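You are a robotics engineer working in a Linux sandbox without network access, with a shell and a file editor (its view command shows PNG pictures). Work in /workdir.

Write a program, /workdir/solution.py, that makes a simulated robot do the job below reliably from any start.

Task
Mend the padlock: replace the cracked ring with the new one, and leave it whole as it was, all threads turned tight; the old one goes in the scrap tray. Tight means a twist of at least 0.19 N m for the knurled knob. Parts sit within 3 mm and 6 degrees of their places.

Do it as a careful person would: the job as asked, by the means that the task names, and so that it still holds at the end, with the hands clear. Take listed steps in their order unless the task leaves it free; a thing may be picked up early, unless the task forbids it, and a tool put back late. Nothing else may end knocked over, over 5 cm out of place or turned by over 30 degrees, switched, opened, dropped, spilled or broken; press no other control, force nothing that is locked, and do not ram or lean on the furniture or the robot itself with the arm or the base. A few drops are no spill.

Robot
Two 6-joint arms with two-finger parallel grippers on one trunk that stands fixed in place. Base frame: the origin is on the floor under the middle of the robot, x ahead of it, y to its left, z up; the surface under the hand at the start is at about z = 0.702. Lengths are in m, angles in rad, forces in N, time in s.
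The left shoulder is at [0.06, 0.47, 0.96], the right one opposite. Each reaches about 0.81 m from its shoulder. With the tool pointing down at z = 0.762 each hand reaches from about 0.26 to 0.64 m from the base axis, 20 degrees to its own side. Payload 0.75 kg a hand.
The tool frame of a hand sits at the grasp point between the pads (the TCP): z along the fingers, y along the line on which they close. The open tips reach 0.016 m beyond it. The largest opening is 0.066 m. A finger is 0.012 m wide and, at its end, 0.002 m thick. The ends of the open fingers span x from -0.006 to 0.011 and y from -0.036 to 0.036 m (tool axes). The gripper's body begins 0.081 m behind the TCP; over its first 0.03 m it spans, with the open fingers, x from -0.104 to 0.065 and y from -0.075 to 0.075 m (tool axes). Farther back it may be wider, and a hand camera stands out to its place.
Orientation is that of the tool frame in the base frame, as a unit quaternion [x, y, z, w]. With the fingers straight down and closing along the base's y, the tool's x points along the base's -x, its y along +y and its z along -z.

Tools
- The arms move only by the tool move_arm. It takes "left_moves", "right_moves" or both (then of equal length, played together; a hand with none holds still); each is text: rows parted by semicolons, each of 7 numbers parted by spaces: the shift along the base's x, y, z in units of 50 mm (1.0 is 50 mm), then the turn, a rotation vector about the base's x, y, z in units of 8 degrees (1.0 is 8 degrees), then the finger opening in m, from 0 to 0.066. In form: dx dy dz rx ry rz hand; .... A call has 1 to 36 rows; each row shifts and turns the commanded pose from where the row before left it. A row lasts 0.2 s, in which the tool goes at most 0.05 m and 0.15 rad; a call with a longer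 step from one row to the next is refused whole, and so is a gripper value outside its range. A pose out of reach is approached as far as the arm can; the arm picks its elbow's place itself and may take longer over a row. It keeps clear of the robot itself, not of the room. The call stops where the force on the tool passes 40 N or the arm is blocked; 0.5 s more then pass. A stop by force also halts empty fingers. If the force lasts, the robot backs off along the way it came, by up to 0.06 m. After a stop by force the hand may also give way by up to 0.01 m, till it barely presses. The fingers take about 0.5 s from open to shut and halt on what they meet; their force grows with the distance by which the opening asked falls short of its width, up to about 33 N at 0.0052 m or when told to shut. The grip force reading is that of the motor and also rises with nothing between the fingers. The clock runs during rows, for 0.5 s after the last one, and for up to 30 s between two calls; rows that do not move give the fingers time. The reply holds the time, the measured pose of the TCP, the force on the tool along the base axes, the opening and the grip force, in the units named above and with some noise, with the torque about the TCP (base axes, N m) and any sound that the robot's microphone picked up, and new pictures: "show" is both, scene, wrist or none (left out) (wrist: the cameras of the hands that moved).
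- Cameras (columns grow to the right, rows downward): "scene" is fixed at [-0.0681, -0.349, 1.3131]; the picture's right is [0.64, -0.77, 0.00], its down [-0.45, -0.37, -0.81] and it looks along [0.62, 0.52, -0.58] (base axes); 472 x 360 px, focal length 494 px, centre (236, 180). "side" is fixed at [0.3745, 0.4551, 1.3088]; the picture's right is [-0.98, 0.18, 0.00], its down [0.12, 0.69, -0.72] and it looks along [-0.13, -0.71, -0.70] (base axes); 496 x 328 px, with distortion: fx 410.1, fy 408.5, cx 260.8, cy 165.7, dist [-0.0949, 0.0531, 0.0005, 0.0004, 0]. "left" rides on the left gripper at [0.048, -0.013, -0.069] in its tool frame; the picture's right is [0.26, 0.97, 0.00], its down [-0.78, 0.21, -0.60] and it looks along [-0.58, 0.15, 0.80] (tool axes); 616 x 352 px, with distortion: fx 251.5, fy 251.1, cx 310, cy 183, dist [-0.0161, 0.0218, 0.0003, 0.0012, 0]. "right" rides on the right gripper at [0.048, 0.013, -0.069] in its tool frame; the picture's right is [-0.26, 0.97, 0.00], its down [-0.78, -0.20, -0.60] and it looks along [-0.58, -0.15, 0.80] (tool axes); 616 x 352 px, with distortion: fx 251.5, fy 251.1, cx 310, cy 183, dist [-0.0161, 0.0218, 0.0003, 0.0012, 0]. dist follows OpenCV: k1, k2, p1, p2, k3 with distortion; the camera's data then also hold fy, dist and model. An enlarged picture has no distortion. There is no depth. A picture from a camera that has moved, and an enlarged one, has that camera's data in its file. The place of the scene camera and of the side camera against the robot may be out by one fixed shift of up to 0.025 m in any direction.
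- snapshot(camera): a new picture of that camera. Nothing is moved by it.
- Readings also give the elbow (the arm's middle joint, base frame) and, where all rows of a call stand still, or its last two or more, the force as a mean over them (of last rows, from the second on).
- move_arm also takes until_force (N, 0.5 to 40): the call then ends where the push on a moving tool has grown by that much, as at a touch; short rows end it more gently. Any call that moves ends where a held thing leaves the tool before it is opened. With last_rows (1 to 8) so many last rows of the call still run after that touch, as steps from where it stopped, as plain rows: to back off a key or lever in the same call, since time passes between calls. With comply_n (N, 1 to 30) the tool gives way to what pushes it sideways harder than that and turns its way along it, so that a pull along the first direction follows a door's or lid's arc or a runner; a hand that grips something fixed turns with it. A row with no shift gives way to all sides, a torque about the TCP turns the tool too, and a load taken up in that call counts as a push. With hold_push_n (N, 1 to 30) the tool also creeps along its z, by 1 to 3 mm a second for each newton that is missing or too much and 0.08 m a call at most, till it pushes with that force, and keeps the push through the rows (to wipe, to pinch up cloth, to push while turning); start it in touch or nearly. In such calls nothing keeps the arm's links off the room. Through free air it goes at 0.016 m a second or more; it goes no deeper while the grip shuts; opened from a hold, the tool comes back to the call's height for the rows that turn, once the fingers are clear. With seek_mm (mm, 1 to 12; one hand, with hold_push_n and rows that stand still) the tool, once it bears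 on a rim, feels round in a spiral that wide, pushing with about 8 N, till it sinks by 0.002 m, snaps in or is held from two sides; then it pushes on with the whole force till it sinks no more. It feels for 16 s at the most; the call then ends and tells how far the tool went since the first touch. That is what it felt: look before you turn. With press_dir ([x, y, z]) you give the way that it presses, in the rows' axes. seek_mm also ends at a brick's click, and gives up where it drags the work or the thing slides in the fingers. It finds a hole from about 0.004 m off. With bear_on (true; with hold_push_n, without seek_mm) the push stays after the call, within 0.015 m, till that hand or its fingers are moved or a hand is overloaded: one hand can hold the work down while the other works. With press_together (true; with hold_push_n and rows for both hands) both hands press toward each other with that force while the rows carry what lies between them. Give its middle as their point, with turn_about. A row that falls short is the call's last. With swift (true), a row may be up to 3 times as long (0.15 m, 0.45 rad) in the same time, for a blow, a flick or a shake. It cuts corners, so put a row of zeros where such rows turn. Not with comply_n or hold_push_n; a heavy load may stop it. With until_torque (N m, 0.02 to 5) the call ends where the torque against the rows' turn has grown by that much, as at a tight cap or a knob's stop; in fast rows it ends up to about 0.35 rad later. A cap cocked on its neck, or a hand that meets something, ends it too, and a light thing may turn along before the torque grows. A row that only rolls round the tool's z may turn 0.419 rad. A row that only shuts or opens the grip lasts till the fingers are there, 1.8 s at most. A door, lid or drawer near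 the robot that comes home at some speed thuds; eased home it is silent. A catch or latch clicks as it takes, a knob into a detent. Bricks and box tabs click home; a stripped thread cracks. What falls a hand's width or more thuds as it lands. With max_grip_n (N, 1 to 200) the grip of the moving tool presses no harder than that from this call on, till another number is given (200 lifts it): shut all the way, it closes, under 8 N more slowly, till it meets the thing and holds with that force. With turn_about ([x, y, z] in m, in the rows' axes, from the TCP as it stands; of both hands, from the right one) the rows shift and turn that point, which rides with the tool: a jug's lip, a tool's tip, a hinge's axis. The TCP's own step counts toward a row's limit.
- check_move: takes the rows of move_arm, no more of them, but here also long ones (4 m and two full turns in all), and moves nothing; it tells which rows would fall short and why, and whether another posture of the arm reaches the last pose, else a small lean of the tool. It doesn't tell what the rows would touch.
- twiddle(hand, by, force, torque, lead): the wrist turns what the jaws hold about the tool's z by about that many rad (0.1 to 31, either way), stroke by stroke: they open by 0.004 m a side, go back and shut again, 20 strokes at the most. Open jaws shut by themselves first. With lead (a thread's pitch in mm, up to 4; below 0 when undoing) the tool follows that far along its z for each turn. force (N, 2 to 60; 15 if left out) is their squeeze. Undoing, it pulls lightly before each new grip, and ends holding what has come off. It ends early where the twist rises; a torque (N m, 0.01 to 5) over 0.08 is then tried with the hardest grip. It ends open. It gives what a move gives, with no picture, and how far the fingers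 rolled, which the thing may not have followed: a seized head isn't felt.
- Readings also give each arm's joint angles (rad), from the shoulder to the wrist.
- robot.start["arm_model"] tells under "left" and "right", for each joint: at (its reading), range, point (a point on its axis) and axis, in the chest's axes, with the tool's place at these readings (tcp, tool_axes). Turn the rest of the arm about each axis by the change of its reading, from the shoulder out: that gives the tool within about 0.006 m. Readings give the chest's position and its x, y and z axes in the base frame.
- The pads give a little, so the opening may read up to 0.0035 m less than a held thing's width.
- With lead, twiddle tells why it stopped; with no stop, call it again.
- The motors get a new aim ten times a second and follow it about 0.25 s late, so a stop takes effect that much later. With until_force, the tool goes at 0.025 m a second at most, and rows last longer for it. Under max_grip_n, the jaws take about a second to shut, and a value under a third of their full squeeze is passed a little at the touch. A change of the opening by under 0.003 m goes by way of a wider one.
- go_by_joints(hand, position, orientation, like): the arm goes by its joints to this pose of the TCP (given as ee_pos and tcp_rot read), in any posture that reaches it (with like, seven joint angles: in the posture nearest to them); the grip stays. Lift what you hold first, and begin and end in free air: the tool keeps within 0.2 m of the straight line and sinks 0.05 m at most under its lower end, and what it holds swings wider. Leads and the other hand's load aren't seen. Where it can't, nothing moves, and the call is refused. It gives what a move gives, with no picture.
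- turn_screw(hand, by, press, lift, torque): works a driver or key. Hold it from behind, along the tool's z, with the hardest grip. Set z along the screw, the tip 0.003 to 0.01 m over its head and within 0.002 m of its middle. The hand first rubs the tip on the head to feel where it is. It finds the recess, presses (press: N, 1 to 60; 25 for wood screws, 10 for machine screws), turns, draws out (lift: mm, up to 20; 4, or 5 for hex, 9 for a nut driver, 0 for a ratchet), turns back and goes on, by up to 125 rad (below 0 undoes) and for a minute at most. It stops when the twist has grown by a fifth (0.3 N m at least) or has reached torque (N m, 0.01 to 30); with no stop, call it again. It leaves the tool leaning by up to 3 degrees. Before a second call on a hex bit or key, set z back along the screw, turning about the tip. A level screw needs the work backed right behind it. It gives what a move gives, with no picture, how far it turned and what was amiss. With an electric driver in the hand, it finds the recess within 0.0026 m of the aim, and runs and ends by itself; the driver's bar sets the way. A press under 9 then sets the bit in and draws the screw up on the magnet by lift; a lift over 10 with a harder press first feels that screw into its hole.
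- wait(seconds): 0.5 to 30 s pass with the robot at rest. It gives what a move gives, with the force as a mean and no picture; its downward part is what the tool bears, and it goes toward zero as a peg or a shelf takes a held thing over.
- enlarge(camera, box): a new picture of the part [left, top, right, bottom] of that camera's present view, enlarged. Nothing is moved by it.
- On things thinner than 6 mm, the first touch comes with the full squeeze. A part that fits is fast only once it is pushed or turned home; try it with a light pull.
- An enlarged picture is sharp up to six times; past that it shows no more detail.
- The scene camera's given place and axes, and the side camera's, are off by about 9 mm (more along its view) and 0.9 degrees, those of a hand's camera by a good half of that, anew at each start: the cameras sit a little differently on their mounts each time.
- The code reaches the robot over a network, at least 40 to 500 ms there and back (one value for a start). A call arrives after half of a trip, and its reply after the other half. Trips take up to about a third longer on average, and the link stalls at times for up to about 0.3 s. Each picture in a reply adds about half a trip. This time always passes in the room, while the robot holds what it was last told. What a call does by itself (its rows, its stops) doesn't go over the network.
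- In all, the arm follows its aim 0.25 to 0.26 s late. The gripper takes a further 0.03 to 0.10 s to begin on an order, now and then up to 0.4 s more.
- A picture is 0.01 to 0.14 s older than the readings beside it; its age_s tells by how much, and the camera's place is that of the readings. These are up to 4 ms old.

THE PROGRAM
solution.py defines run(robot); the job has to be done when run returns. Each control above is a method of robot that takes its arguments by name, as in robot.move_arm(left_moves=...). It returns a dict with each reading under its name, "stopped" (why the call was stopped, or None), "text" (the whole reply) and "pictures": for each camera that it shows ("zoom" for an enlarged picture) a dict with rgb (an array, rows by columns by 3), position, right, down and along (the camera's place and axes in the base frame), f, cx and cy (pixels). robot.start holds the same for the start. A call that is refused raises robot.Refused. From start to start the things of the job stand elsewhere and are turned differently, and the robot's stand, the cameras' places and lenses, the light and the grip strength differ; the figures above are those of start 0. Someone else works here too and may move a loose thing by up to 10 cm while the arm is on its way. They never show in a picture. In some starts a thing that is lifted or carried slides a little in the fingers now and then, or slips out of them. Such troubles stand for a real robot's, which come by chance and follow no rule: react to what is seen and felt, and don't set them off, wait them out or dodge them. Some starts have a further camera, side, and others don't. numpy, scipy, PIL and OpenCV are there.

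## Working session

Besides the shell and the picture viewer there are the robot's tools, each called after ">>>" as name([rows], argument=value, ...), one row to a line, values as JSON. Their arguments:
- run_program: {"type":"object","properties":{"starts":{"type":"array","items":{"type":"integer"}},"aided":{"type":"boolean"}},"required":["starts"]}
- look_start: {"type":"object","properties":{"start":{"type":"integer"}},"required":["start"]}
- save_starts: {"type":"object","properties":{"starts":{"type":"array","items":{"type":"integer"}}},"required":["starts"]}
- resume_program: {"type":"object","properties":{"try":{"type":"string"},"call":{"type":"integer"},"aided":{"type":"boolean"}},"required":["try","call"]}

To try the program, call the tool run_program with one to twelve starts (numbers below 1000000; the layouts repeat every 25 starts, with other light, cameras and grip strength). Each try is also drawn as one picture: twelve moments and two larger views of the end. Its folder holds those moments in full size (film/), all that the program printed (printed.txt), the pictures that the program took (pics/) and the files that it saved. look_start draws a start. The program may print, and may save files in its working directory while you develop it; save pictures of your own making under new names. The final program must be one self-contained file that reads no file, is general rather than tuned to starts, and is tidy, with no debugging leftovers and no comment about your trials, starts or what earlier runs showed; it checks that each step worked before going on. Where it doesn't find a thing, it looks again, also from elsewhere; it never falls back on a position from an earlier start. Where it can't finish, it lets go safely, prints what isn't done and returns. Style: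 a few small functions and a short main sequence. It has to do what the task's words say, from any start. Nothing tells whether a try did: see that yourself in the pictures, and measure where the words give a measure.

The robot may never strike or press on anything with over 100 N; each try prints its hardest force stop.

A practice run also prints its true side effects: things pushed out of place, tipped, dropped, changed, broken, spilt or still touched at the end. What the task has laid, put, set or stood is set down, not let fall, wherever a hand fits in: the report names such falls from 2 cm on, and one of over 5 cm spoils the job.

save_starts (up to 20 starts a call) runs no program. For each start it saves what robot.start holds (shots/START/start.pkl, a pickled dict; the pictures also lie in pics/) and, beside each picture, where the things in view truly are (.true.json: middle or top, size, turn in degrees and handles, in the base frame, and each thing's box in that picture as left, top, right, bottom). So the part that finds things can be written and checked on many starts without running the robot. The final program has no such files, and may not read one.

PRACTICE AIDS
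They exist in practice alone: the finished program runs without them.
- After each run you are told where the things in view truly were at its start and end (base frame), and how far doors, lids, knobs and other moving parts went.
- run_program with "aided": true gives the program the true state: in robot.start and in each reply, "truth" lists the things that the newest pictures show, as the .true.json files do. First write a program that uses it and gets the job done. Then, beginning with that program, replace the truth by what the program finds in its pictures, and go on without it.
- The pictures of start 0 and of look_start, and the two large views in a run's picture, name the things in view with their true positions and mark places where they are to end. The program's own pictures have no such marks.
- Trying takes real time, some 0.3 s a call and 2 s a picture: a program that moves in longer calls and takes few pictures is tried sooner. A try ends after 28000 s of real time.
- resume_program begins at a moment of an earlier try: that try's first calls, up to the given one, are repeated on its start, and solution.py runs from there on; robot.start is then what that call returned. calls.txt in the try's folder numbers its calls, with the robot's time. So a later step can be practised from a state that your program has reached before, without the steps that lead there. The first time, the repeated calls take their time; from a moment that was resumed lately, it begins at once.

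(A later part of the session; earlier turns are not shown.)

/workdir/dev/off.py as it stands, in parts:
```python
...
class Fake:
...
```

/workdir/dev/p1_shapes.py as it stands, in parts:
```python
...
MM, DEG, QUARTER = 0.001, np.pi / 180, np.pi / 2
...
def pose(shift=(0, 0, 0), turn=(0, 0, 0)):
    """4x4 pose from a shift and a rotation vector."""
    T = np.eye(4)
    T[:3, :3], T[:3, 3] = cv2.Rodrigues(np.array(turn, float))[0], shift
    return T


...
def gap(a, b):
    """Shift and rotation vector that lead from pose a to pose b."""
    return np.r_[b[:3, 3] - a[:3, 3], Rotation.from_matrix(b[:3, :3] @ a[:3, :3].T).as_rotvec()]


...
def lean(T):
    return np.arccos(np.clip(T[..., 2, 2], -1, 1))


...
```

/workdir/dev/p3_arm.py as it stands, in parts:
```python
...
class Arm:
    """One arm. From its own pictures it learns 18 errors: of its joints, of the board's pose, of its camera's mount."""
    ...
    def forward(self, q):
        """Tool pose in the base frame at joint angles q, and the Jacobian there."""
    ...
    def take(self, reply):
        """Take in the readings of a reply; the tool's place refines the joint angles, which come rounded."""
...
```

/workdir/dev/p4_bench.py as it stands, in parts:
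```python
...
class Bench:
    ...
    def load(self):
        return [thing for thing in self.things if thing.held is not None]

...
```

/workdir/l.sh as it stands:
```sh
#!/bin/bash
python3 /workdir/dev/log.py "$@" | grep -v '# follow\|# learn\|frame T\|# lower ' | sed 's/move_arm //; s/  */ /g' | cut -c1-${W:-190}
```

```bash
cd /workdir && export OMP_NUM_THREADS=1 OPENBLAS_NUM_THREADS=1 && cat dev/off.py | head -40; cat > dev/shares.py <<'E'
import pickle,sys,glob,numpy as np
for d in sorted(sum([glob.glob('/workdir/runs/%s_start*'%r) for r in sys.argv[1:]],[])):
    try: L=pickle.load(open(d+'/log.pkl','rb'))
    except Exception as e: print(d,e);continue
    c=0;sh=[];cal=False
    for n,k,r in L[1:]:
        if n not in('note','dots','dots0'): c+=1
        if n=='note' and r['text']=='calibrated': cal=True
        if n=='note' and r['text']=='learn' and cal: sh.append((c,k['share'],np.linalg.norm(k['step'][:3])*1000))
    sh=np.array(sh)
    print(d[-12:],len(sh),'med %.2f'%np.median(sh[:,1]),'low:',' '.join('%d:%.2f'%(a,b) for a,b,_ in sh if b<0.8)[:150])
E
python3 dev/shares.py 027 028 029
```

```text
# offline helpers: load the program's parts with dev hooks
import sys,json;sys.path.insert(0,'/workdir/dev')
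from util import *
DOTS=[];NOTES=[]
def NOTE(n,**k): NOTES.append((n,k))
def DEBUG(pic,pixels,good): DOTS.append((pic,pixels,good))
for f in sorted(glob.glob('/workdir/dev/p[0-9]_*.py')): exec(compile(open(f).read(),f,'exec'))
def draw(pic,dots=None,s=1):
    im=cv2.resize(pic.rgb[...,::-1].astype(np.uint8),None,fx=s,fy=s)
    for p,px,good in (dots if dots is not None else [d for d in DOTS if d[0] is pic][-1:]):
        for u,g in zip(px,good): cv2.circle(im,tuple((((u+.5)*s-.5)*8).round().astype(int)),6,(0,255,0) if g else (0,0,255),-1,cv2.LINE_AA,3)
    return im
class Fake:
    def __init__(s,start): s.start=start
def truth(L,name,upto=None):
    for n,k,r in L[:upto][::-1]:
        for t in r.get('truth') or []:
            if t['name']==name: return t
def shot_truth(s):
    return {t['name']:t for f in sorted(glob.glob(f'/workdir/shots/{s}/pics/*.true.json')) for t in json.load(open(f))['things']}
def yaw(T): return np.degrees(np.arctan2(T[1,0],T[0,0]))
def fmt(T): return '%s yaw %.1f tilt %.1f'%(np.round(T[:3,3]*1000,1),yaw(T),np.degrees(lean(T)))
class Halt(BaseException): pass
class Replay:
    """plays a log back to the program; raises Halt after call `upto`"""
    Refused=RuntimeError
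    def __init__(s,L,upto=None):
        s.start=L[0][2];s.calls=[e for e in L[1:] if e[0] not in('note','dots')];s.c=0;s.upto=upto or len(s.calls)
    def __getattr__(s,n):
        def g(**k):
            if s.c>=s.upto: raise Halt()
            m,kk,r=s.calls[s.c];s.c+=1
            assert m==n,(s.c,m,n)
            return r
        return g
def overlay(pic,pieces,s=2):
    im=draw(pic,[],s)
    for sh,T in pieces:
        for u in pic.project(outline(pic,T,sh)[0]): cv2.circle(im,tuple((((u+.5)*s-.5)*8).round().astype(int)),7,(0,255,0),-1,cv2.LINE_AA,3)
    return im
027_start100 75 med 0.96 low: 217:0.74
027_start101 72 med 0.96 low: 15:0.72 190:0.78
027_start102 44 med 0.96 low: 158:0.79
027_start103 44 med 0.96 low: 
027_start104 45 med 0.95 low: 170:0.72
027_start105 50 med 0.96 low: 
027_start106 44 med 0.97 low: 21:0.00 27:0.00 160:0.78 168:0.75 171:0.00 177:0.00
027_start107 45 med 0.95 low: 24:0.70 27:0.78
027_start108 56 med 0.96 low: 219:0.79
027_start109 51 med 0.96 low: 
027_start110 48 med 0.96 low: 15:0.78 171:0.79
027_start111 56 med 0.95 low: 
028_start112 61 med 0.95 low: 
028_start113 53 med 0.96 low: 
028_start114 51 med 0.97 low: 
028_start115 44 med 0.95 low: 
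028_start116 50 med 0.96 low: 
028_start117 49 med 0.96 low: 
028_start118 54 med 0.96 low: 257:0.78 265:0.50
028_start119 50 med 0.96 low: 24:0.78
028_start120 55 med 0.96 low: 165:0.59 173:0.65
028_start121 54 med 0.95 low: 41:0.78 181:0.71 189:0.77
028_start122 54 med 0.96 low: 
028_start123 45 med 0.96 low: 15:0.77 154:0.65 163:0.57
029_start124 54 med 0.96 low: 17:0.57 19:0.75 27:0.00 170:0.80
029_start125 45 med 0.96 low: 179:0.78 186:0.75
029_start126 46 med 0.96 low: 15:0.69
029_start131 46 med 0.96 low: 21:0.00 27:0.00 183:0.78 457:0.76
029_start133 68 med 0.95 low: 
029_start136 59 med 0.96 low: 
029_start143 58 med 0.96 low: 
029_start145 45 med 0.95 low: 154:0.66 163:0.72
029_start146 65 med 0.94 low: 17:0.80 41:0.78 172:0.73 180:0.72 451:0.79
029_start147 59 med 0.95 low: 308:0.72 318:0.24 331:0.29 340:0.27 352:0.33 360:0.24 371:0.30 383:0.30 397:0.29 432:0.28 456:0.23 467:0.24 478:0.23 491:0.26 506:0.25 516:0.27 526:0.
029_start148 47 med 0.96 low: 15:0.77 237:0.78
029_start149 24 med 0.96 low: 17:0.68
```

```bash
cd /workdir && W=170 ./l.sh 029.147 215 345 | head -120
```

```text
217 # inspect thing=end plate step=[ 0.5 0.1 -0.3][-0. -0. -0.1] share=0.8377 T=[-27.6 127.6 3.7] yaw 164.9 tilt 0.0
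217 # pick T=[-27.6 127.6 3.7] yaw 164.9 tilt 0.0 tool=[-21.7 126. 18.2] yaw 164.9 tilt 170.0
217 # settle miss=[ -0.2 1.1 -29.1][ 0.2 0.1 -0.1]
218 # settle miss=[-0.1 0.7 -0. ][0.4 0.3 0.3]
218 # settle miss=[ -0.1 0.7 -14.6][0.4 0.3 0.3]
219 # settle miss=[-1.6 1.4 -3.8][ 0.6 0.8 -0.3]
220 # settle miss=[-1.1 1. -1.7][0.6 0.7 0.1]
221 # settle miss=[-0.5 0.3 -0. ][ 0.3 0.5 -0.3]
222 # closed miss=[-0.5 0.4 -0.8][ 0.3 0.5 -0.4] opening=0.0357
223 # lifted pull=2
224 # inspect thing=end plate step=[-0.2 0.3 0.5][-0.4 -1.2 -0.5] share=0.8079 T=[-27.7 126.8 42.7] yaw 164.6 tilt 1.3
224 # held step=[1. 0.2 1.8][ 16.7 -0.2 -178.4]
226 # inspect thing=end plate step=[-0. 0.2 0.7][ 0.4 -1.5 0.5] share=0.8283 T=[18.1 -0.5 99.5] yaw 0.5 tilt 1.6
226 # held step=[ 1. -0. 1.1][ 14.3 0.4 -179. ]
226 # settle miss=[ 1.4 0.1 -11.8][-0.5 1.6 0.7]
227 # settle miss=[ 0.7 0.4 -0. ][-0.3 -0.1 0.2]
228 # settle miss=[-0.4 0.9 -0. ][-0.2 0.2 -0.2]
229 # settle miss=[-0.3 -0.1 -0. ][-0.5 0.1 -0. ]
236 # lowered miss=[-0.1 0.6 -1.5][-1.3 -0.7 0. ]
240 # inspect thing=end plate step=[0.3 0.1 0.9][-0. 0. -0.] share=0.8792 T=[19.4 -0.6 65.2] yaw 1.2 tilt 0.0
240 # STEP step=fit_on thing=end plate
240 # seated miss=[ 0.1 0.1 -0.2][ 0. -0. 0.]
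240 # STEP step=screw_on thing=knob
243 # inspect thing=knob step=[ 0.5 -0.5 0.2][-0. -0. 0.4] share=0.6408 T=[-40.6 77.8 11.4] yaw 161.5 tilt 0.1
243 # pick T=[-40.6 77.8 11.4] yaw 161.5 tilt 0.1 tool=[-41. 77.2 20.4] yaw 59.5 tilt 179.9
243 # settle miss=[ -0.2 0.7 -13.5][0.2 0.1 0.9]
244 # settle miss=[-0. -0.3 -0. ][ 0. -0.2 0. ]
244 # settle miss=[ -0. -0.3 -26.3][ 0. -0.2 0. ]
245 # settle miss=[-0.5 0.1 -0. ][ 0.1 -0.1 -0.3]
246 # closed miss=[-1.7 0.1 -1. ][ 0. 0.3 -0.4] opening=0.0259
247 # lifted pull=2.1
248 # inspect thing=knob step=[ 0.5 0.6 -0.5][ 0.6 -0.8 -0.1] share=0.5465 T=[-39.4 77.6 48.3] yaw 161.2 tilt 1.1
248 # held step=[0. 0.2 1.5][ 0.5 0.8 78.5]
250 # inspect thing=knob step=[ 0.2 -0.4 0.9][-0.7 -0.2 0.2] share=0.6176 T=[ 1. -0.7 106.1] yaw 97.7 tilt 2.4
250 # held step=[0.5 0. 0.6][ 0.1 0.7 -0.2]
250 # settle miss=[ -0.3 -0.5 -11.6][1.2 1.2 0.5]
251 # settle miss=[-0.2 -0.6 2.7][ 0.8 0.8 -0.2]
252 # settle miss=[ 0.4 -1.1 4. ][ 0.8 0.8 -0.2]
253 # settle miss=[ 0.2 -1. 4.2][ 0.9 0.9 -0.1]
254 # settle miss=[-0. -0.8 3.3][ 1. 1.1 -0.1]
255 # settle miss=[ 0.3 -0.7 0. ][ 0.8 0.9 -0.1]
257 # lowered miss=[-0.5 -0.3 -2.2][1.1 1.3 0. ]
259 # lowered miss=[ 0.7 -0.1 -0.1][ 1.4 1.4 -0.1]
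260 # started T=[ 1.2 -1.6 88. ] yaw 160.3 tilt 2.0
263 # STEP step=screw_on thing=knob
265 # inspect thing=knob step=[-1.4 2. -0.8][ 0. -0. 0.] share=0.7435 T=[-0.2 0.4 87.3] yaw 0.0 tilt 0.0
265 # settle miss=[-0.9 1.7 -0. ][1.5 1.7 0.5]
266 # settle miss=[-0.2 0.9 -0. ][1.2 1.5 0.2]
266 # settle miss=[ -0.2 0.9 -27.7][1.2 1.5 0.2]
267 # settle miss=[-0.6 1.9 -2.7][1.5 1. 0. ]
268 # settle miss=[-1. -0.1 0. ][1. 1.1 0. ]
269 # closed miss=[-0.6 0.2 0.5][0.9 1. 0.1] opening=0.0259
270 469.3 l [0.4288, 0.0003, 0.8027] F [-1.8, 4.1, -3.4] M [-0.08, -0.15, -0.02] g 0.0259 33.4 j3 0.45 j6 1.65 stopped in row 5 (left hand): the torque grew by the amount
276 # inspect thing=knob step=[-0.1 0.3 -0.2][-0. -0. 0.] share=0.7033 T=[-0.3 0.7 87. ] yaw 0.0 tilt 0.0
276 # settle miss=[-0.8 2. -0. ][1.6 1.3 0.7]
277 # settle miss=[-0.5 0.9 -0. ][ 1.6 1.1 -0.2]
277 # settle miss=[ -0.5 0.9 -27.1][ 1.6 1.1 -0.2]
278 # settle miss=[ 0.9 -0.6 0. ][1. 0.6 0.1]
279 # closed miss=[ 0.6 -1.4 1.5][0.9 0.5 0.1] opening=0.0259
285 # inspect thing=knob step=[ 0.4 -0.3 -0.9][ 0. -0. -0.] share=0.6973 T=[ 0.1 0.4 86.1] yaw -0.0 tilt 0.0
285 # settle miss=[ 0.6 -3.8 -0. ][0.9 0.2 0.6]
286 # settle miss=[ 0.5 0.1 -0. ][2. 0.2 0.2]
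287 # settle miss=[-2.5 -2. -0. ][ 1.3 0.8 -0.3]
288 # settle miss=[ 2.1 -0.4 0. ][ 1.7 -0.2 0.1]
289 # settle miss=[0.9 0.1 0. ][1.8 0. 0.2]
289 # settle miss=[ 0.9 0.1 -22.5][1.8 0. 0.2]
290 # settle miss=[-2.5 -1.1 -0. ][ 1.4 0.9 -0.2]
291 # settle miss=[-0.5 -0. 0. ][1.6 0.5 0. ]
292 # closed miss=[-0.1 0.3 0.1][1.7 0.3 0.1] opening=0.026
298 # inspect thing=knob step=[ 0.7 0. -1.1][ 0. -0. 0.] share=0.6969 T=[ 0.7 0.5 85. ] yaw 0.0 tilt 0.0
298 # settle miss=[ 0.5 -1.2 -6. ][1.7 0.2 0.6]
299 # settle miss=[-0.1 -0.3 -0. ][ 1.8 0.2 -0.2]
299 # settle miss=[ -0.1 -0.3 -26.6][ 1.8 0.2 -0.2]
300 # settle miss=[-0.2 0.2 -2.6][ 1.5 0.9 -0.4]
301 # settle miss=[ 0. -0.1 -0. ][ 1.3 0.8 -0.1]
302 # closed miss=[0.1 0.1 0.7][1.1 0.6 0.2] opening=0.0259
308 # inspect thing=knob step=[-0.3 1.1 -2. ][-0. -0. 0.] share=0.7322 T=[ 0.5 1.6 83. ] yaw 0.0 tilt 0.0
308 # settle miss=[ -0.9 3.2 -10.3][1.9 0.8 0.7]
309 # settle miss=[-0.5 -0.7 -0. ][ 1.1 0.9 -0.1]
309 # settle miss=[ -0.5 -0.7 -25.6][ 1.1 0.9 -0.1]
310 # settle miss=[-1.2 0.3 -0. ][ 1. 0.7 -0.1]
311 # settle miss=[ 0.2 -0.9 0. ][ 0.8 0.6 -0.2]
312 # closed miss=[ 0.1 -0.8 1.3][ 0.9 0.5 -0.1] opening=0.024
318 # inspect thing=knob step=[3.6 0.6 3.7][-0. -0. -0.] share=0.6548 T=[ 4.1 2.2 86.6] yaw -0.0 tilt 0.0
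318 # settle miss=[ 3.6 -0.8 -0. ][0.8 0.2 0.6]
319 # settle miss=[ 1.3 -2.1 0. ][ 0.6 0.9 -0. ]
320 # settle miss=[ 0.8 -0.5 0. ][ 1.1 1. -0.1]
320 # settle miss=[ 0.8 -0.5 -22.7][ 1.1 1. -0.1]
321 # settle miss=[ 0.4 1.8 -2.9][1.9 1.2 0.1]
322 # settle miss=[ 0.5 0.4 -4.1][1.3 1.1 0.3]
323 # settle miss=[-1.4 1.2 -3.2][ 1.7 1.6 -0.2]
324 # settle miss=[ 0.8 0.7 -0. ][1.3 0.9 0.3]
325 # closed miss=[ 0.5 0.8 -1.8][1.2 0.8 0.3] opening=0.0252
331 # inspect thing=knob step=[-0.5 0.8 -0.9][-0. -0. 0.] share=0.7352 T=[ 3.6 3. 85.7] yaw 0.0 tilt 0.0
331 # settle miss=[-0.9 0.3 -0. ][1.7 1.3 0.7]
332 # settle miss=[-0.5 -0.2 -0. ][1.5 1. 0. ]
332 # settle miss=[ -0.5 -0.2 -26. ][1.5 1. 0. ]
333 # settle miss=[-1. 0.4 -0. ][ 1.4 0.9 -0.1]
334 # closed miss=[-0.2 0.6 1.2][1. 0.6 0.1] opening=0.0252
340 # inspect thing=knob step=[-0.2 0. -1. ][-0. -0. 0.] share=0.6958 T=[ 3.5 3. 84.7] yaw 0.0 tilt 0.0
340 # settle miss=[-1. 0.8 -7. ][1.7 1.2 0.8]
341 # settle miss=[-1.3 -0.7 -0. ][ 1.2 1.1 -0.3]
341 # settle miss=[ -1.3 -0.7 -26.6][ 1.2 1.1 -0.3]
342 # settle miss=[-1.6 -0.4 0. ][ 1.1 1. -0.3]
343 # settle miss=[ 0.9 -0.2 0. ][1. 0.4 0.1]
344 # closed miss=[ 0.6 -0.2 1. ][1.1 0.3 0.4] opening=0.0255
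345 592.0 l [0.4408, 0.0137, 0.7984] F [0.4, 0.9, 0.2] M [-0.04, -0.01, -0.03] g 0.0 17.2 j3 0.47 j6 -1.44 stopped in row 12 (left hand): the held thing left the tool; th
345 # TROUBLE why=stopped in row 12 (left hand): the held thing left the tool; the commanded pose is now the measured one
345 # STEP step=screw_on thing=knob
```

```bash
cd /workdir && export OMP_NUM_THREADS=1 OPENBLAS_NUM_THREADS=1 && cat > dev/drift2.py <<'E'
exec(open('/workdir/dev/off.py').read())
al=[]
for d in sorted(sum([glob.glob('/workdir/runs/%s_start*'%r) for r in sys.argv[1:]],[])):
    L=pickle.load(open(d+'/log.pkl','rb'))
    A={n:Arm(Fake(L[0][2]),n) for n in('left','right')};tcp={n:L[0][2][n+'_ee_pos'] for n in A};c=0;out=[]
    for n,k,r in L[1:]:
        if n in('note','dots','dots0'): continue
        c+=1
        if n=='enlarge' and k['camera'] in A:
            a=A[k['camera']];p=r['pictures']['zoom']
            axes=np.array([p['right'],p['down'],p['along']]).T;P=pose(p['position'],Rotation.from_matrix(axes).as_rotvec())
            g=gap(a.forward(a.read)[0],P@inv(a.rough_mount))
            e=norm((P@inv(a.rough_mount))[:3,3]-tcp[a.name])
            al.append((norm(g[:3])*1000,norm(g[3:])/DEG,e*1000))
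            if norm(g[:3])>.001: out.append('%d:%.1f/%.1f/%.2f'%(c,norm(g[:3])*1000,e*1000,norm(g[3:])/DEG))
        elif 'left_ee_pos' in r:
            for a in A.values():
                if a.name+'_moves' in k or k.get('hand')==a.name: a.take(r);tcp[a.name]=r[a.name+'_ee_pos']
    if out: print(d[-12:],' '.join(out)[:170])
al=np.array(al);print(np.percentile(al,[50,90,97,99,100],axis=0).round(2),len(al))
print([k for k in r] if 0 else '')
print([list(r.keys()) for n,k,r in L[1:] if n=='enlarge'][0])
E
python3 dev/drift2.py 027 028 029
```

```text
027_start100 11:1.1/1.1/0.07 13:1.0/1.0/0.16 15:1.0/1.1/0.14 18:1.5/1.6/0.10 32:1.3/1.3/0.13 41:1.1/1.1/0.29 50:1.1/1.1/0.34 69:1.3/1.3/0.32 79:1.2/1.2/0.38 90:1.3/1.3/0.36 101:1.1/1.
027_start101 9:1.0/1.0/0.20 13:1.6/1.6/0.13 15:1.7/1.7/0.09 20:1.0/1.1/0.09 23:1.1/1.1/0.05 28:1.7/1.7/0.02 29:1.6/1.6/0.01 32:1.0/1.1/0.10 33:1.0/1.1/0.08 43:2.5/2.5/0.07 44:6.5/6.5/
027_start102 13:1.4/1.4/0.12 15:1.8/1.8/0.13 21:1.8/1.8/0.09 22:1.9/1.9/0.10 27:1.6/1.6/0.09 28:1.6/1.6/0.10 31:1.9/1.9/0.07 42:2.0/2.0/0.42 52:1.7/1.7/0.32 61:2.0/1.9/0.43 72:1.9/1.9
027_start103 11:1.0/1.0/0.09 13:1.6/1.6/0.19 15:1.6/1.6/0.16 17:1.5/1.5/0.20 21:2.2/2.2/0.22 22:2.3/2.3/0.21 27:1.1/1.1/0.13 28:1.1/1.1/0.13 31:1.8/1.8/0.25 42:1.9/1.9/0.31 51:1.7/1.7
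027_start104 11:1.3/1.3/0.13 13:1.7/1.7/0.13 15:2.3/2.4/0.10 17:1.3/1.3/0.14 21:2.0/2.0/0.19 22:1.9/1.9/0.18 27:1.8/1.8/0.11 28:1.8/1.8/0.11 31:2.2/2.2/0.07 41:2.3/2.3/0.42 50:2.5/2.5
027_start105 11:1.1/1.1/0.09 13:1.8/1.8/0.06 15:2.1/2.1/0.07 17:1.4/1.4/0.06 19:1.9/1.9/0.25 21:1.9/1.9/0.10 22:2.2/2.1/0.32 27:1.5/1.5/0.11 28:1.6/1.6/0.10 32:1.4/1.4/0.08 34:1.4/1.4
027_start106 11:1.1/1.1/0.10 13:1.3/1.3/0.16 15:2.0/2.0/0.22 17:1.4/1.4/0.25 21:2.1/2.1/0.26 22:2.2/2.2/0.26 27:1.7/1.7/0.19 28:1.7/1.7/0.19 31:2.1/2.1/0.25 41:3.2/3.2/0.41 53:2.0/1.9
027_start107 15:1.4/1.4/0.08 27:1.1/1.1/0.07 28:1.2/1.2/0.07 31:1.4/1.4/0.07 41:1.4/1.4/0.29 50:1.1/1.1/0.29 61:1.5/1.5/0.32 70:1.3/1.3/0.23 79:1.7/1.7/0.45 88:1.2/1.2/0.42 99:1.2/1.2
027_start108 13:1.8/1.8/0.03 15:1.7/1.7/0.13 20:1.3/1.3/0.09 28:1.5/1.5/0.12 30:1.5/1.5/0.07 32:2.0/1.9/0.05 33:1.9/1.9/0.06 38:1.9/1.8/0.06 39:2.0/1.9/0.06 45:1.5/1.5/0.06 55:2.0/2.0
027_start109 11:1.1/1.1/0.10 13:1.7/1.7/0.17 15:1.0/1.0/0.07 21:1.9/1.9/0.11 22:2.3/2.3/0.18 27:1.5/1.5/0.06 28:1.5/1.5/0.06 31:1.4/1.4/0.23 42:2.0/2.0/0.26 52:1.9/1.9/0.26 64:1.5/1.5
027_start110 11:1.3/1.3/0.19 13:1.0/1.0/0.10 15:1.8/1.8/0.19 16:1.9/1.9/0.19 20:1.0/1.0/0.17 22:1.2/1.2/0.15 23:1.1/1.1/0.14 28:1.6/1.6/0.16 29:1.5/1.5/0.16 32:2.1/2.1/0.23 33:2.1/2.1
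027_start111 11:1.3/1.4/0.10 13:2.1/2.2/0.06 15:2.7/2.7/0.13 17:1.5/1.5/0.07 21:1.6/1.6/0.15 22:1.6/1.6/0.16 27:2.0/2.0/0.15 28:2.0/2.0/0.17 31:2.2/2.2/0.11 32:2.1/2.1/0.11 42:2.7/2.7
028_start112 11:1.3/1.3/0.28 13:2.2/2.2/0.12 15:1.4/1.4/0.20 17:1.5/1.5/0.06 21:2.2/2.2/0.09 22:2.2/2.2/0.07 27:1.6/1.6/0.06 28:1.6/1.6/0.05 31:2.4/2.4/0.12 40:2.2/2.2/0.47 49:2.3/2.3
028_start113 11:1.5/1.5/0.17 13:1.8/1.8/0.15 15:1.8/1.8/0.24 25:1.8/1.8/0.41 27:1.1/1.1/0.15 29:1.1/1.1/0.14 35:1.8/1.8/0.16 36:1.8/1.8/0.16 41:2.0/2.0/0.22 42:2.2/2.2/0.23 45:1.8/1.8
028_start114 11:1.5/1.5/0.13 13:1.4/1.4/0.09 15:2.1/2.1/0.07 19:1.4/1.4/0.16 21:1.7/1.7/0.09 22:1.8/1.8/0.09 27:1.8/1.8/0.06 28:1.8/1.8/0.06 31:1.9/1.9/0.14 43:1.9/2.0/0.31 54:2.1/2.1
028_start115 11:1.2/1.2/0.15 13:1.7/1.7/0.11 17:1.5/1.5/0.07 21:2.2/2.2/0.10 22:2.2/2.2/0.11 27:1.9/1.9/0.13 28:1.8/1.8/0.14 31:2.1/2.1/0.13 41:1.9/1.9/0.40 51:1.8/1.8/0.50 62:1.9/1.9
028_start116 11:1.6/1.6/0.05 13:2.2/2.2/0.13 15:2.4/2.4/0.20 17:1.4/1.4/0.15 19:1.4/1.4/0.12 21:2.5/2.5/0.21 22:2.5/2.5/0.21 27:1.3/1.3/0.06 28:1.2/1.2/0.06 31:2.4/2.4/0.16 43:2.5/2.5
028_start117 11:1.4/1.4/0.25 13:1.4/1.4/0.13 15:1.7/1.7/0.25 17:1.0/1.0/0.16 19:1.0/1.0/0.20 21:1.5/1.5/0.20 22:1.5/1.5/0.21 27:1.6/1.7/0.26 28:1.6/1.6/0.29 31:1.6/1.6/0.26 41:1.8/1.8
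028_start118 15:1.1/1.1/0.24 30:1.0/1.1/0.11 33:1.0/1.0/0.08 38:1.0/1.0/0.15 45:1.1/1.1/0.19 56:1.2/1.2/0.33 102:1.2/1.2/0.40 112:1.4/1.4/0.41 121:1.2/1.2/0.45 138:1.4/1.4/0.25 139:1.
028_start119 11:1.4/1.4/0.07 13:1.9/1.9/0.07 15:2.3/2.3/0.12 17:1.2/1.2/0.18 19:1.1/1.1/0.07 21:1.7/1.7/0.04 22:1.7/1.7/0.04 27:1.9/1.9/0.06 28:1.9/1.9/0.07 31:2.4/2.4/0.07 41:2.6/2.6
028_start120 11:1.4/1.4/0.11 13:1.7/1.7/0.13 15:1.4/1.4/0.06 17:1.6/1.5/0.08 25:1.1/1.1/0.13 35:1.9/1.9/0.08 36:1.9/1.9/0.08 41:1.7/1.7/0.13 42:1.6/1.6/0.16 45:2.2/2.2/0.10 55:2.6/2.6
028_start121 11:1.4/1.4/0.14 13:1.7/1.8/0.16 15:1.7/1.7/0.20 25:1.1/1.1/0.15 27:1.6/1.6/0.26 29:1.1/1.1/0.17 35:2.1/2.1/0.36 36:2.3/2.3/0.37 41:1.9/1.9/0.19 42:2.1/2.1/0.19 45:2.4/2.4
028_start122 3:1.1/1.1/0.22 9:1.1/1.1/0.05 11:1.8/1.8/0.35 13:1.7/1.7/0.20 15:2.9/2.9/0.36 17:1.5/1.5/0.11 21:2.4/2.4/0.22 22:2.3/2.3/0.22 27:1.5/1.5/0.17 28:1.5/1.4/0.17 31:2.2/2.2/0
028_start123 4:1.2/1.2/0.19 11:1.9/1.9/0.17 13:1.9/1.9/0.12 15:2.4/2.4/0.18 17:1.5/1.6/0.10 21:2.9/2.9/0.25 22:2.9/3.0/0.26 27:2.8/2.8/0.15 28:2.9/2.8/0.15 30:2.8/2.8/0.09 39:3.2/3.2/
029_start124 13:1.3/1.3/0.11 15:1.8/1.8/0.11 17:1.1/1.1/0.04 19:1.0/1.0/0.24 21:1.5/1.5/0.12 22:1.5/1.5/0.13 27:1.8/1.7/0.09 28:1.8/1.8/0.12 31:1.4/1.4/0.11 41:2.0/2.0/0.20 52:1.9/1.9
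029_start125 13:1.3/1.3/0.15 19:1.4/1.5/0.19 21:1.6/1.6/0.14 22:1.7/1.7/0.14 27:1.9/1.9/0.21 28:1.8/1.8/0.22 31:1.4/1.4/0.10 44:1.6/1.5/0.48 54:2.3/2.4/0.22 65:1.0/1.0/0.42 74:1.2/1.2
029_start126 13:1.1/1.1/0.14 15:1.8/1.8/0.20 22:1.4/1.4/0.14 23:1.4/1.4/0.14 28:1.3/1.3/0.14 29:1.2/1.2/0.13 45:2.9/2.9/0.08 58:2.3/2.3/0.26 69:1.9/1.9/0.22 91:1.1/1.2/0.57 100:1.1/1.
029_start131 11:1.3/1.3/0.09 13:1.8/1.8/0.11 15:1.9/1.9/0.13 17:1.6/1.6/0.07 21:2.0/2.0/0.15 22:2.0/2.0/0.15 27:1.7/1.7/0.10 28:1.7/1.7/0.11 31:1.9/1.9/0.17 43:2.5/2.5/0.39 54:1.8/1.8
029_start133 13:1.7/1.7/0.14 15:2.4/2.4/0.11 20:1.3/1.3/0.15 28:1.0/1.0/0.15 30:1.8/1.8/0.18 32:1.6/1.6/0.24 33:1.6/1.6/0.24 38:1.4/1.4/0.13 39:1.5/1.5/0.12 45:1.6/1.6/0.22 46:1.6/1.6
029_start136 11:1.4/1.5/0.13 13:1.9/1.9/0.15 15:2.4/2.4/0.15 17:1.8/1.8/0.16 19:1.2/1.2/0.38 21:1.9/1.9/0.16 22:1.9/1.9/0.17 25:1.3/1.3/0.25 27:2.6/2.6/0.31 28:2.7/2.7/0.38 31:2.2/2.2
029_start143 11:1.4/1.4/0.13 13:1.9/1.9/0.23 15:2.0/2.0/0.53 18:1.5/1.5/0.20 20:1.3/1.4/0.21 28:1.5/1.5/0.04 30:2.0/2.0/0.21 32:2.5/2.5/0.13 33:2.5/2.5/0.12 38:1.9/1.9/0.11 39:1.8/1.8
029_start145 11:1.0/1.0/0.18 13:1.3/1.3/0.09 15:1.1/1.1/0.11 19:1.6/1.6/0.15 21:1.8/1.8/0.11 22:1.8/1.8/0.11 27:1.5/1.5/0.14 28:1.4/1.4/0.14 31:3.4/3.4/0.22 40:1.5/1.5/0.45 51:1.6/1.6
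029_start146 11:1.3/1.3/0.07 13:2.3/2.3/0.14 15:2.3/2.3/0.26 17:1.4/1.4/0.12 25:1.3/1.3/0.11 27:1.7/1.7/0.11 29:1.2/1.2/0.06 35:2.2/2.2/0.16 36:2.5/2.5/0.14 41:1.8/1.8/0.09 42:1.8/1.8
029_start147 4:1.1/1.1/0.24 13:1.2/1.2/0.15 15:1.3/1.3/0.26 17:1.1/1.1/0.23 21:1.3/1.3/0.33 22:1.4/1.4/0.32 27:1.4/1.4/0.11 28:1.4/1.4/0.10 31:1.2/1.2/0.21 43:1.4/1.4/0.35 53:1.5/1.6/
029_start148 9:1.2/1.2/0.34 13:1.3/1.3/0.16 15:1.4/1.4/0.17 19:1.0/1.0/0.14 21:1.7/1.7/0.23 22:1.9/1.8/0.23 27:1.7/1.7/0.15 28:1.8/1.8/0.15 30:1.2/1.2/0.25 39:1.4/1.4/0.31 48:1.4/1.4/
029_start149 13:1.5/1.4/0.12 15:2.2/2.2/0.15 17:1.2/1.2/0.06 21:1.8/1.8/0.13 22:1.8/1.8/0.13 27:1.8/1.8/0.12 28:1.7/1.7/0.11 32:1.3/1.3/0.06 34:1.2/1.2/0.09 36:1.3/1.3/0.09 37:1.4/1.4
[[1.36 0.14 1.36]
 [2.27 0.36 2.27]
 [2.69 0.47 2.69]
 [3.03 0.58 3.03]
 [6.48 0.78 6.48]] 2788

['stopped', 'text', '1.00 times; it has an f, cx and cy of its own', 'pictures']
```

```bash
cd /workdir && export OMP_NUM_THREADS=1 OPENBLAS_NUM_THREADS=1 && cat dev/drift.py; cat > dev/drift3.py <<'E'
exec(open('/workdir/dev/off.py').read())
np.set_printoptions(precision=1,suppress=True,linewidth=200)
d='/workdir/runs/'+sys.argv[1];lo,hi=map(int,sys.argv[2:4])
L=pickle.load(open(d+'/log.pkl','rb'))
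A={n:Arm(Fake(L[0][2]),n) for n in('left','right')};c=0;last=None
for n,k,r in L[1:]:
    if n in('note','dots','dots0'): continue
    c+=1
    if n=='enlarge' and k['camera'] in A:
        a=A[k['camera']];p=r['pictures']['zoom']
        axes=np.array([p['right'],p['down'],p['along']]).T;P=pose(p['position'],Rotation.from_matrix(axes).as_rotvec())
        T=a.forward(a.read)[0];g=gap(T,P@inv(a.rough_mount))
        if lo<=c<=hi: print(c,'base',g[:3]*1000,g[3:]/DEG*10,'tool',T[:3,:3].T@g[:3]*1000,'dq',np.linalg.solve(a.forward(a.read)[1],g)*1000,'lastdq',np.round(last*100).astype(int) if last is not None else '')
    elif 'left_ee_pos' in r:
        for a in A.values():
            if a.name+'_moves' in k or k.get('hand')==a.name: q=a.read;a.take(r);last=a.read-q
E
python3 dev/drift3.py 029_start147 0 100;python3 dev/drift3.py 029_start147 260 345
```

```text
from off import *
for name in sys.argv[1:]:
    L=load(name);A={n:Arm(Fake(L[0][2]),n) for n in('left','right')};c=0;out=[]
    for n,k,r in L[1:]:
        if n in('note','dots','dots0'): continue
        c+=1
        if n in('move_arm','go_by_joints'):
            for a in A.values(): a.take(r)
            if name=='029.147' and c in(303,307,313): print(c,{a:b for a,b in k.items() if 'moves' not in a},r['text'][:200].replace('\n',' | '),r['left_joint angles'])
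        if n=='enlarge' and k['camera'] in A:
            a=A[k['camera']];g=gap(a.forward(a.read)[0]@a.rough_mount,Picture(r['pictures']['zoom']).pose)
            if name=='029.147' and c==308: print(list(r),r['text'][:300],[x for x in r['pictures']['zoom']])
            if norm(g[:3])>1*MM or norm(g[3:])>.4*DEG: out.append((c,(g[:3]*1000).round(1).tolist(),np.degrees(g[3:]).round(1).tolist()))
    print(name,out)
3 base [ 0.2 -0.3 -0.1] [-1.2 -0.8  0.1] tool [-0.2 -0.3  0. ] dq [ 0.1 -0.4  0.7  0.2 -2.9  0.3] lastdq 
4 base [ 0.6  0.9 -0.1] [ 1.8 -1.5  0.3] tool [-0.6  0.9  0.1] dq [ 0.3  1.1 -1.2 -0.  -3.9 -0.2] lastdq 
9 base [-0.4 -0.2  0. ] [ 0.5  0.2 -1.3] tool [ 0.3 -0.3 -0. ] dq [ 0.8  0.7 -1.3 -0.1  1.6 -1.5] lastdq [ 0  2 -2  0  1  1]
11 base [ 0.1  0.4 -0. ] [ 0.2 -0.3 -1.4] tool [-0.4  0.1  0.1] dq [-0.3 -1.8  3.6 -0.8 -2.  -2.6] lastdq [-11  23 -24  -8   4 137]
13 base [-1.2  0.1 -0.1] [ 0.7 -0.2 -1.3] tool [-0.2 -1.2  0. ] dq [ 2.  -2.6  5.1 -1.1 -1.7  0.1] lastdq [  -3  -13   25    0  -13 -300]
15 base [-1.   0.8 -0. ] [ 0.8 -0.2 -2.5] tool [-1.  -0.8  0.2] dq [ 1.2 -5.1 10.1 -1.5 -4.1 -2.8] lastdq [   6   18  -17    9    9 -135]
17 base [-1.  -0.4  0.2] [ 0.8 -1.5 -1.5] tool [ 0.1 -1.1 -0.3] dq [ 3.6 -0.8  0.8 -3.9  0.2  3. ] lastdq [ 10 -39  71 -11 -56 222]
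19 base [ 0.2 -0.1  0.5] [ 0.4 -0.7 -0.3] tool [-0.2 -0.3 -0.5] dq [ 0.2  0.3 -2.3 -1.4  2.  -0.3] lastdq [ 11  37 -68 -11  53 223]
21 base [-1.3  0.1 -0.1] [ 0.2 -0.5 -3.3] tool [-0.9 -1.   0.1] dq [ 1.8 -4.9 10.4 -1.3 -6.1 -2.9] lastdq [ -43    4    8   11  -20 -386]
22 base [-1.3  0.2 -0.3] [ 0.3 -0.4 -3.2] tool [-0.8 -1.1  0.3] dq [ 1.7 -4.8 10.7 -1.2 -6.5 -2.9] lastdq [ -43    4    8   11  -20 -386]
24 base [-0.6 -0.2  0.2] [ 0.6 -0.1 -0.8] tool [ 0.4 -0.3 -0.3] dq [ 1.2 -1.   1.4 -1.1  0.3  0.3] lastdq [  6 -17  35 -20 -43 228]
25 base [-0.6 -0.2  0.3] [ 0.6 -0.1 -0.8] tool [ 0.4 -0.3 -0.4] dq [ 1.2 -1.2  1.4 -1.1  0.4  0.2] lastdq [  6 -17  35 -20 -43 228]
27 base [-0.1  1.2 -0.6] [ 0.9 -0.2 -0.7] tool [-1.1 -0.1  0.7] dq [-1.  -2.2  6.7 -1.6 -3.8 -1.2] lastdq [ -4  18 -38  20  43 193]
28 base [-0.   1.2 -0.6] [ 0.8 -0.2 -0.5] tool [-1.1 -0.2  0.7] dq [-1.1 -1.9  6.2 -1.5 -3.6 -1.1] lastdq [ -4  18 -38  20  43 193]
31 base [-0.7  1.  -0. ] [ 1.4 -0.3 -1.5] tool [-1.  -0.7  0. ] dq [  0.5 -12.3  24.8  -1.9 -11.   -1. ] lastdq [   5    4  -12    0    7 -135]
43 base [-0.8  1.1  0.1] [ 0.8 -0.2 -3.4] tool [-1.2 -0.7 -0.1] dq [  0.4 -16.7  32.9  -1.2 -15.8  -3.9] lastdq [   0    0    0    0    1 -516]
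53 base [-1.   1.2  0.1] [ 2.   0.1 -4.9] tool [-1.3 -0.8 -0.1] dq [  0.8 -14.   27.9  -2.1 -11.6  -6.4] lastdq [   0    0   -1    0    1 -516]
66 base [-0.5  0.9  0.3] [ 0.5 -0.6 -1.5] tool [-0.8 -0.7 -0.3] dq [  0.3 -18.6  36.1  -1.3 -17.6  -0.6] lastdq [   0    1   -3    0    1 -130]
75 base [-0.7  0.8 -0.3] [ 0.9 -1.  -1. ] tool [-0.9 -0.4  0.3] dq [  1.  -14.5  30.1  -2.4 -15.3   0.9] lastdq [   0    0    0    0    0 -516]
85 base [-0.9  0.7 -0.1] [ 0.7 -0.1 -3.8] tool [-1.1 -0.4  0.1] dq [  0.7 -18.6  37.5  -0.6 -18.6  -4.1] lastdq [   0    1   -4    0    2 -516]
95 base [ 0.5 -0.1  2.2] [-1.7 -3.7 -4.4] tool [ 0.6 -0.3 -2.2] dq [  0.6 -18.7  30.   -3.4 -18.1  -5.5] lastdq [   0    2   -6    0    3 -517]
265 base [-0.3  0.7 -0. ] [ 0.1 -0.3  1.9] tool [-0.7  0.3  0. ] dq [ -0.  -10.2  20.5  -0.6 -10.    4.4] lastdq [  0  -1   3   0  -2 516]
276 base [ 0.   0.7 -0.2] [-1.  -0.7  2.7] tool [-0.7 -0.1  0.2] dq [ -0.7 -12.3  25.1  -0.  -14.4   5.4] lastdq [ 0  0 -1  0  0 96]
285 base [-0.4  0.3 -0.1] [-0.1 -0.2  2.3] tool [-0.4  0.4  0.1] dq [ 0.2 -6.7 13.6 -0.1 -6.9  5. ] lastdq [  0   0  -1   0   1 517]
298 base [-0.2  0.7 -0. ] [ 0.2 -0.8  1.7] tool [-0.7  0.1  0. ] dq [ -0.1 -10.3  20.5  -1.2 -10.5   3.9] lastdq [  0   1  -2   0   2 517]
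308 base [ 1.2 -1.4  3.6] [-4.8 -4.   2.8] tool [ 1.3 -1.3 -3.6] dq [-0.  -3.8 -4.3 -0.5 -2.3  5.1] lastdq [  0   0  -2   0   2 518]
318 base [-0.2  0.8  0.1] [ 0.5  0.5 -0.4] tool [-0.8  0.1  0. ] dq [-0.5 -9.9 19.7  0.1 -8.7 -0.4] lastdq [  0   0  -2   0   1 517]
331 base [-0.4  0.6 -0. ] [-0.4 -0.1  3.6] tool [-0.6  0.3  0. ] dq [-0.2 -9.3 18.5  0.3 -9.2  7.1] lastdq [  0   0   2   0  -1 518]
340 base [-0.4  0.9  0. ] [ 0.2 -0.3  2.6] tool [-0.9  0.3  0. ] dq [ -0.2 -11.5  23.1  -0.6 -11.    5.5] lastdq [  0   0  -2   0   1 518]
```

```bash
cd /workdir && export OMP_NUM_THREADS=1 OPENBLAS_NUM_THREADS=1 && cat > dev/drift2.py <<'E'
exec(open('/workdir/dev/off.py').read())
al=[]
for d in sorted(sum([glob.glob('/workdir/runs/%s_start*'%r) for r in sys.argv[1:]],[])):
    L=pickle.load(open(d+'/log.pkl','rb'))
    A={n:Arm(Fake(L[0][2]),n) for n in('left','right')};c=0;out=[]
    for n,k,r in L[1:]:
        if n in('note','dots','dots0'): continue
        c+=1
        if n=='enlarge' and k['camera'] in A:
            a=A[k['camera']];p=r['pictures']['zoom']
            T=a.forward(a.read)[0];z=(p['position'][2]-(T@a.rough_mount)[2,3])*1000
            al.append(abs(z))
            if abs(z)>1.5: out.append('%d:%.1f/%d/%.2f'%(c,z,180-lean(T)/DEG,a.read[2]))
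        elif 'left_ee_pos' in r:
            for a in A.values():
                if a.name+'_moves' in k or k.get('hand')==a.name: a.take(r)
    if out: print(d[-12:],' '.join(out)[:170])
al=np.array(al);print(np.percentile(al,[50,90,97,99,100],axis=0).round(2),len(al))
E
python3 dev/drift2.py 027 028 029
```

```text
027_start101 43:-2.2/1/0.42 44:-6.5/1/0.42 69:2.0/2/0.47 70:2.1/2/0.47 81:-1.6/2/0.54
027_start103 120:2.2/2/1.54
027_start106 41:2.1/3/0.44 96:-1.6/3/0.47 290:-2.7/4/0.38 345:2.6/3/0.35
027_start107 215:1.5/3/1.29
027_start111 131:2.2/1/0.39 347:-2.0/1/0.35 348:-2.0/1/0.35
028_start113 158:1.8/2/1.31 159:1.9/2/1.31 244:2.9/5/0.81 245:3.0/5/0.81
028_start115 165:2.7/10/0.85 166:3.0/10/0.85
028_start116 180:1.5/51/2.33 181:1.5/51/2.33
028_start118 265:2.3/4/1.20 288:-2.3/4/0.68 289:-2.4/4/0.68
028_start120 389:-2.0/23/0.85
028_start122 300:1.9/13/0.64 301:3.0/13/0.64
028_start123 152:1.7/7/0.83 377:2.1/5/0.65
029_start126 45:2.8/0/0.58 58:2.1/1/0.59 445:3.0/1/0.65 446:3.2/1/0.65
029_start131 119:1.8/4/0.51 151:2.5/16/1.03 152:2.4/16/1.03 250:2.0/4/0.52 364:3.2/3/0.53
029_start133 339:-2.2/4/0.44
029_start136 146:1.6/4/0.84 147:2.2/4/0.84
029_start143 334:-1.8/4/0.68
029_start145 31:-2.7/0/0.58 72:-2.1/1/0.63
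029_start146 344:4.8/4/0.40
029_start147 95:2.6/5/0.37 308:4.1/5/0.38
029_start148 263:-2.6/4/0.63 264:-2.7/4/0.63
[0.21 0.66 1.21 2.15 6.45] 2788
```

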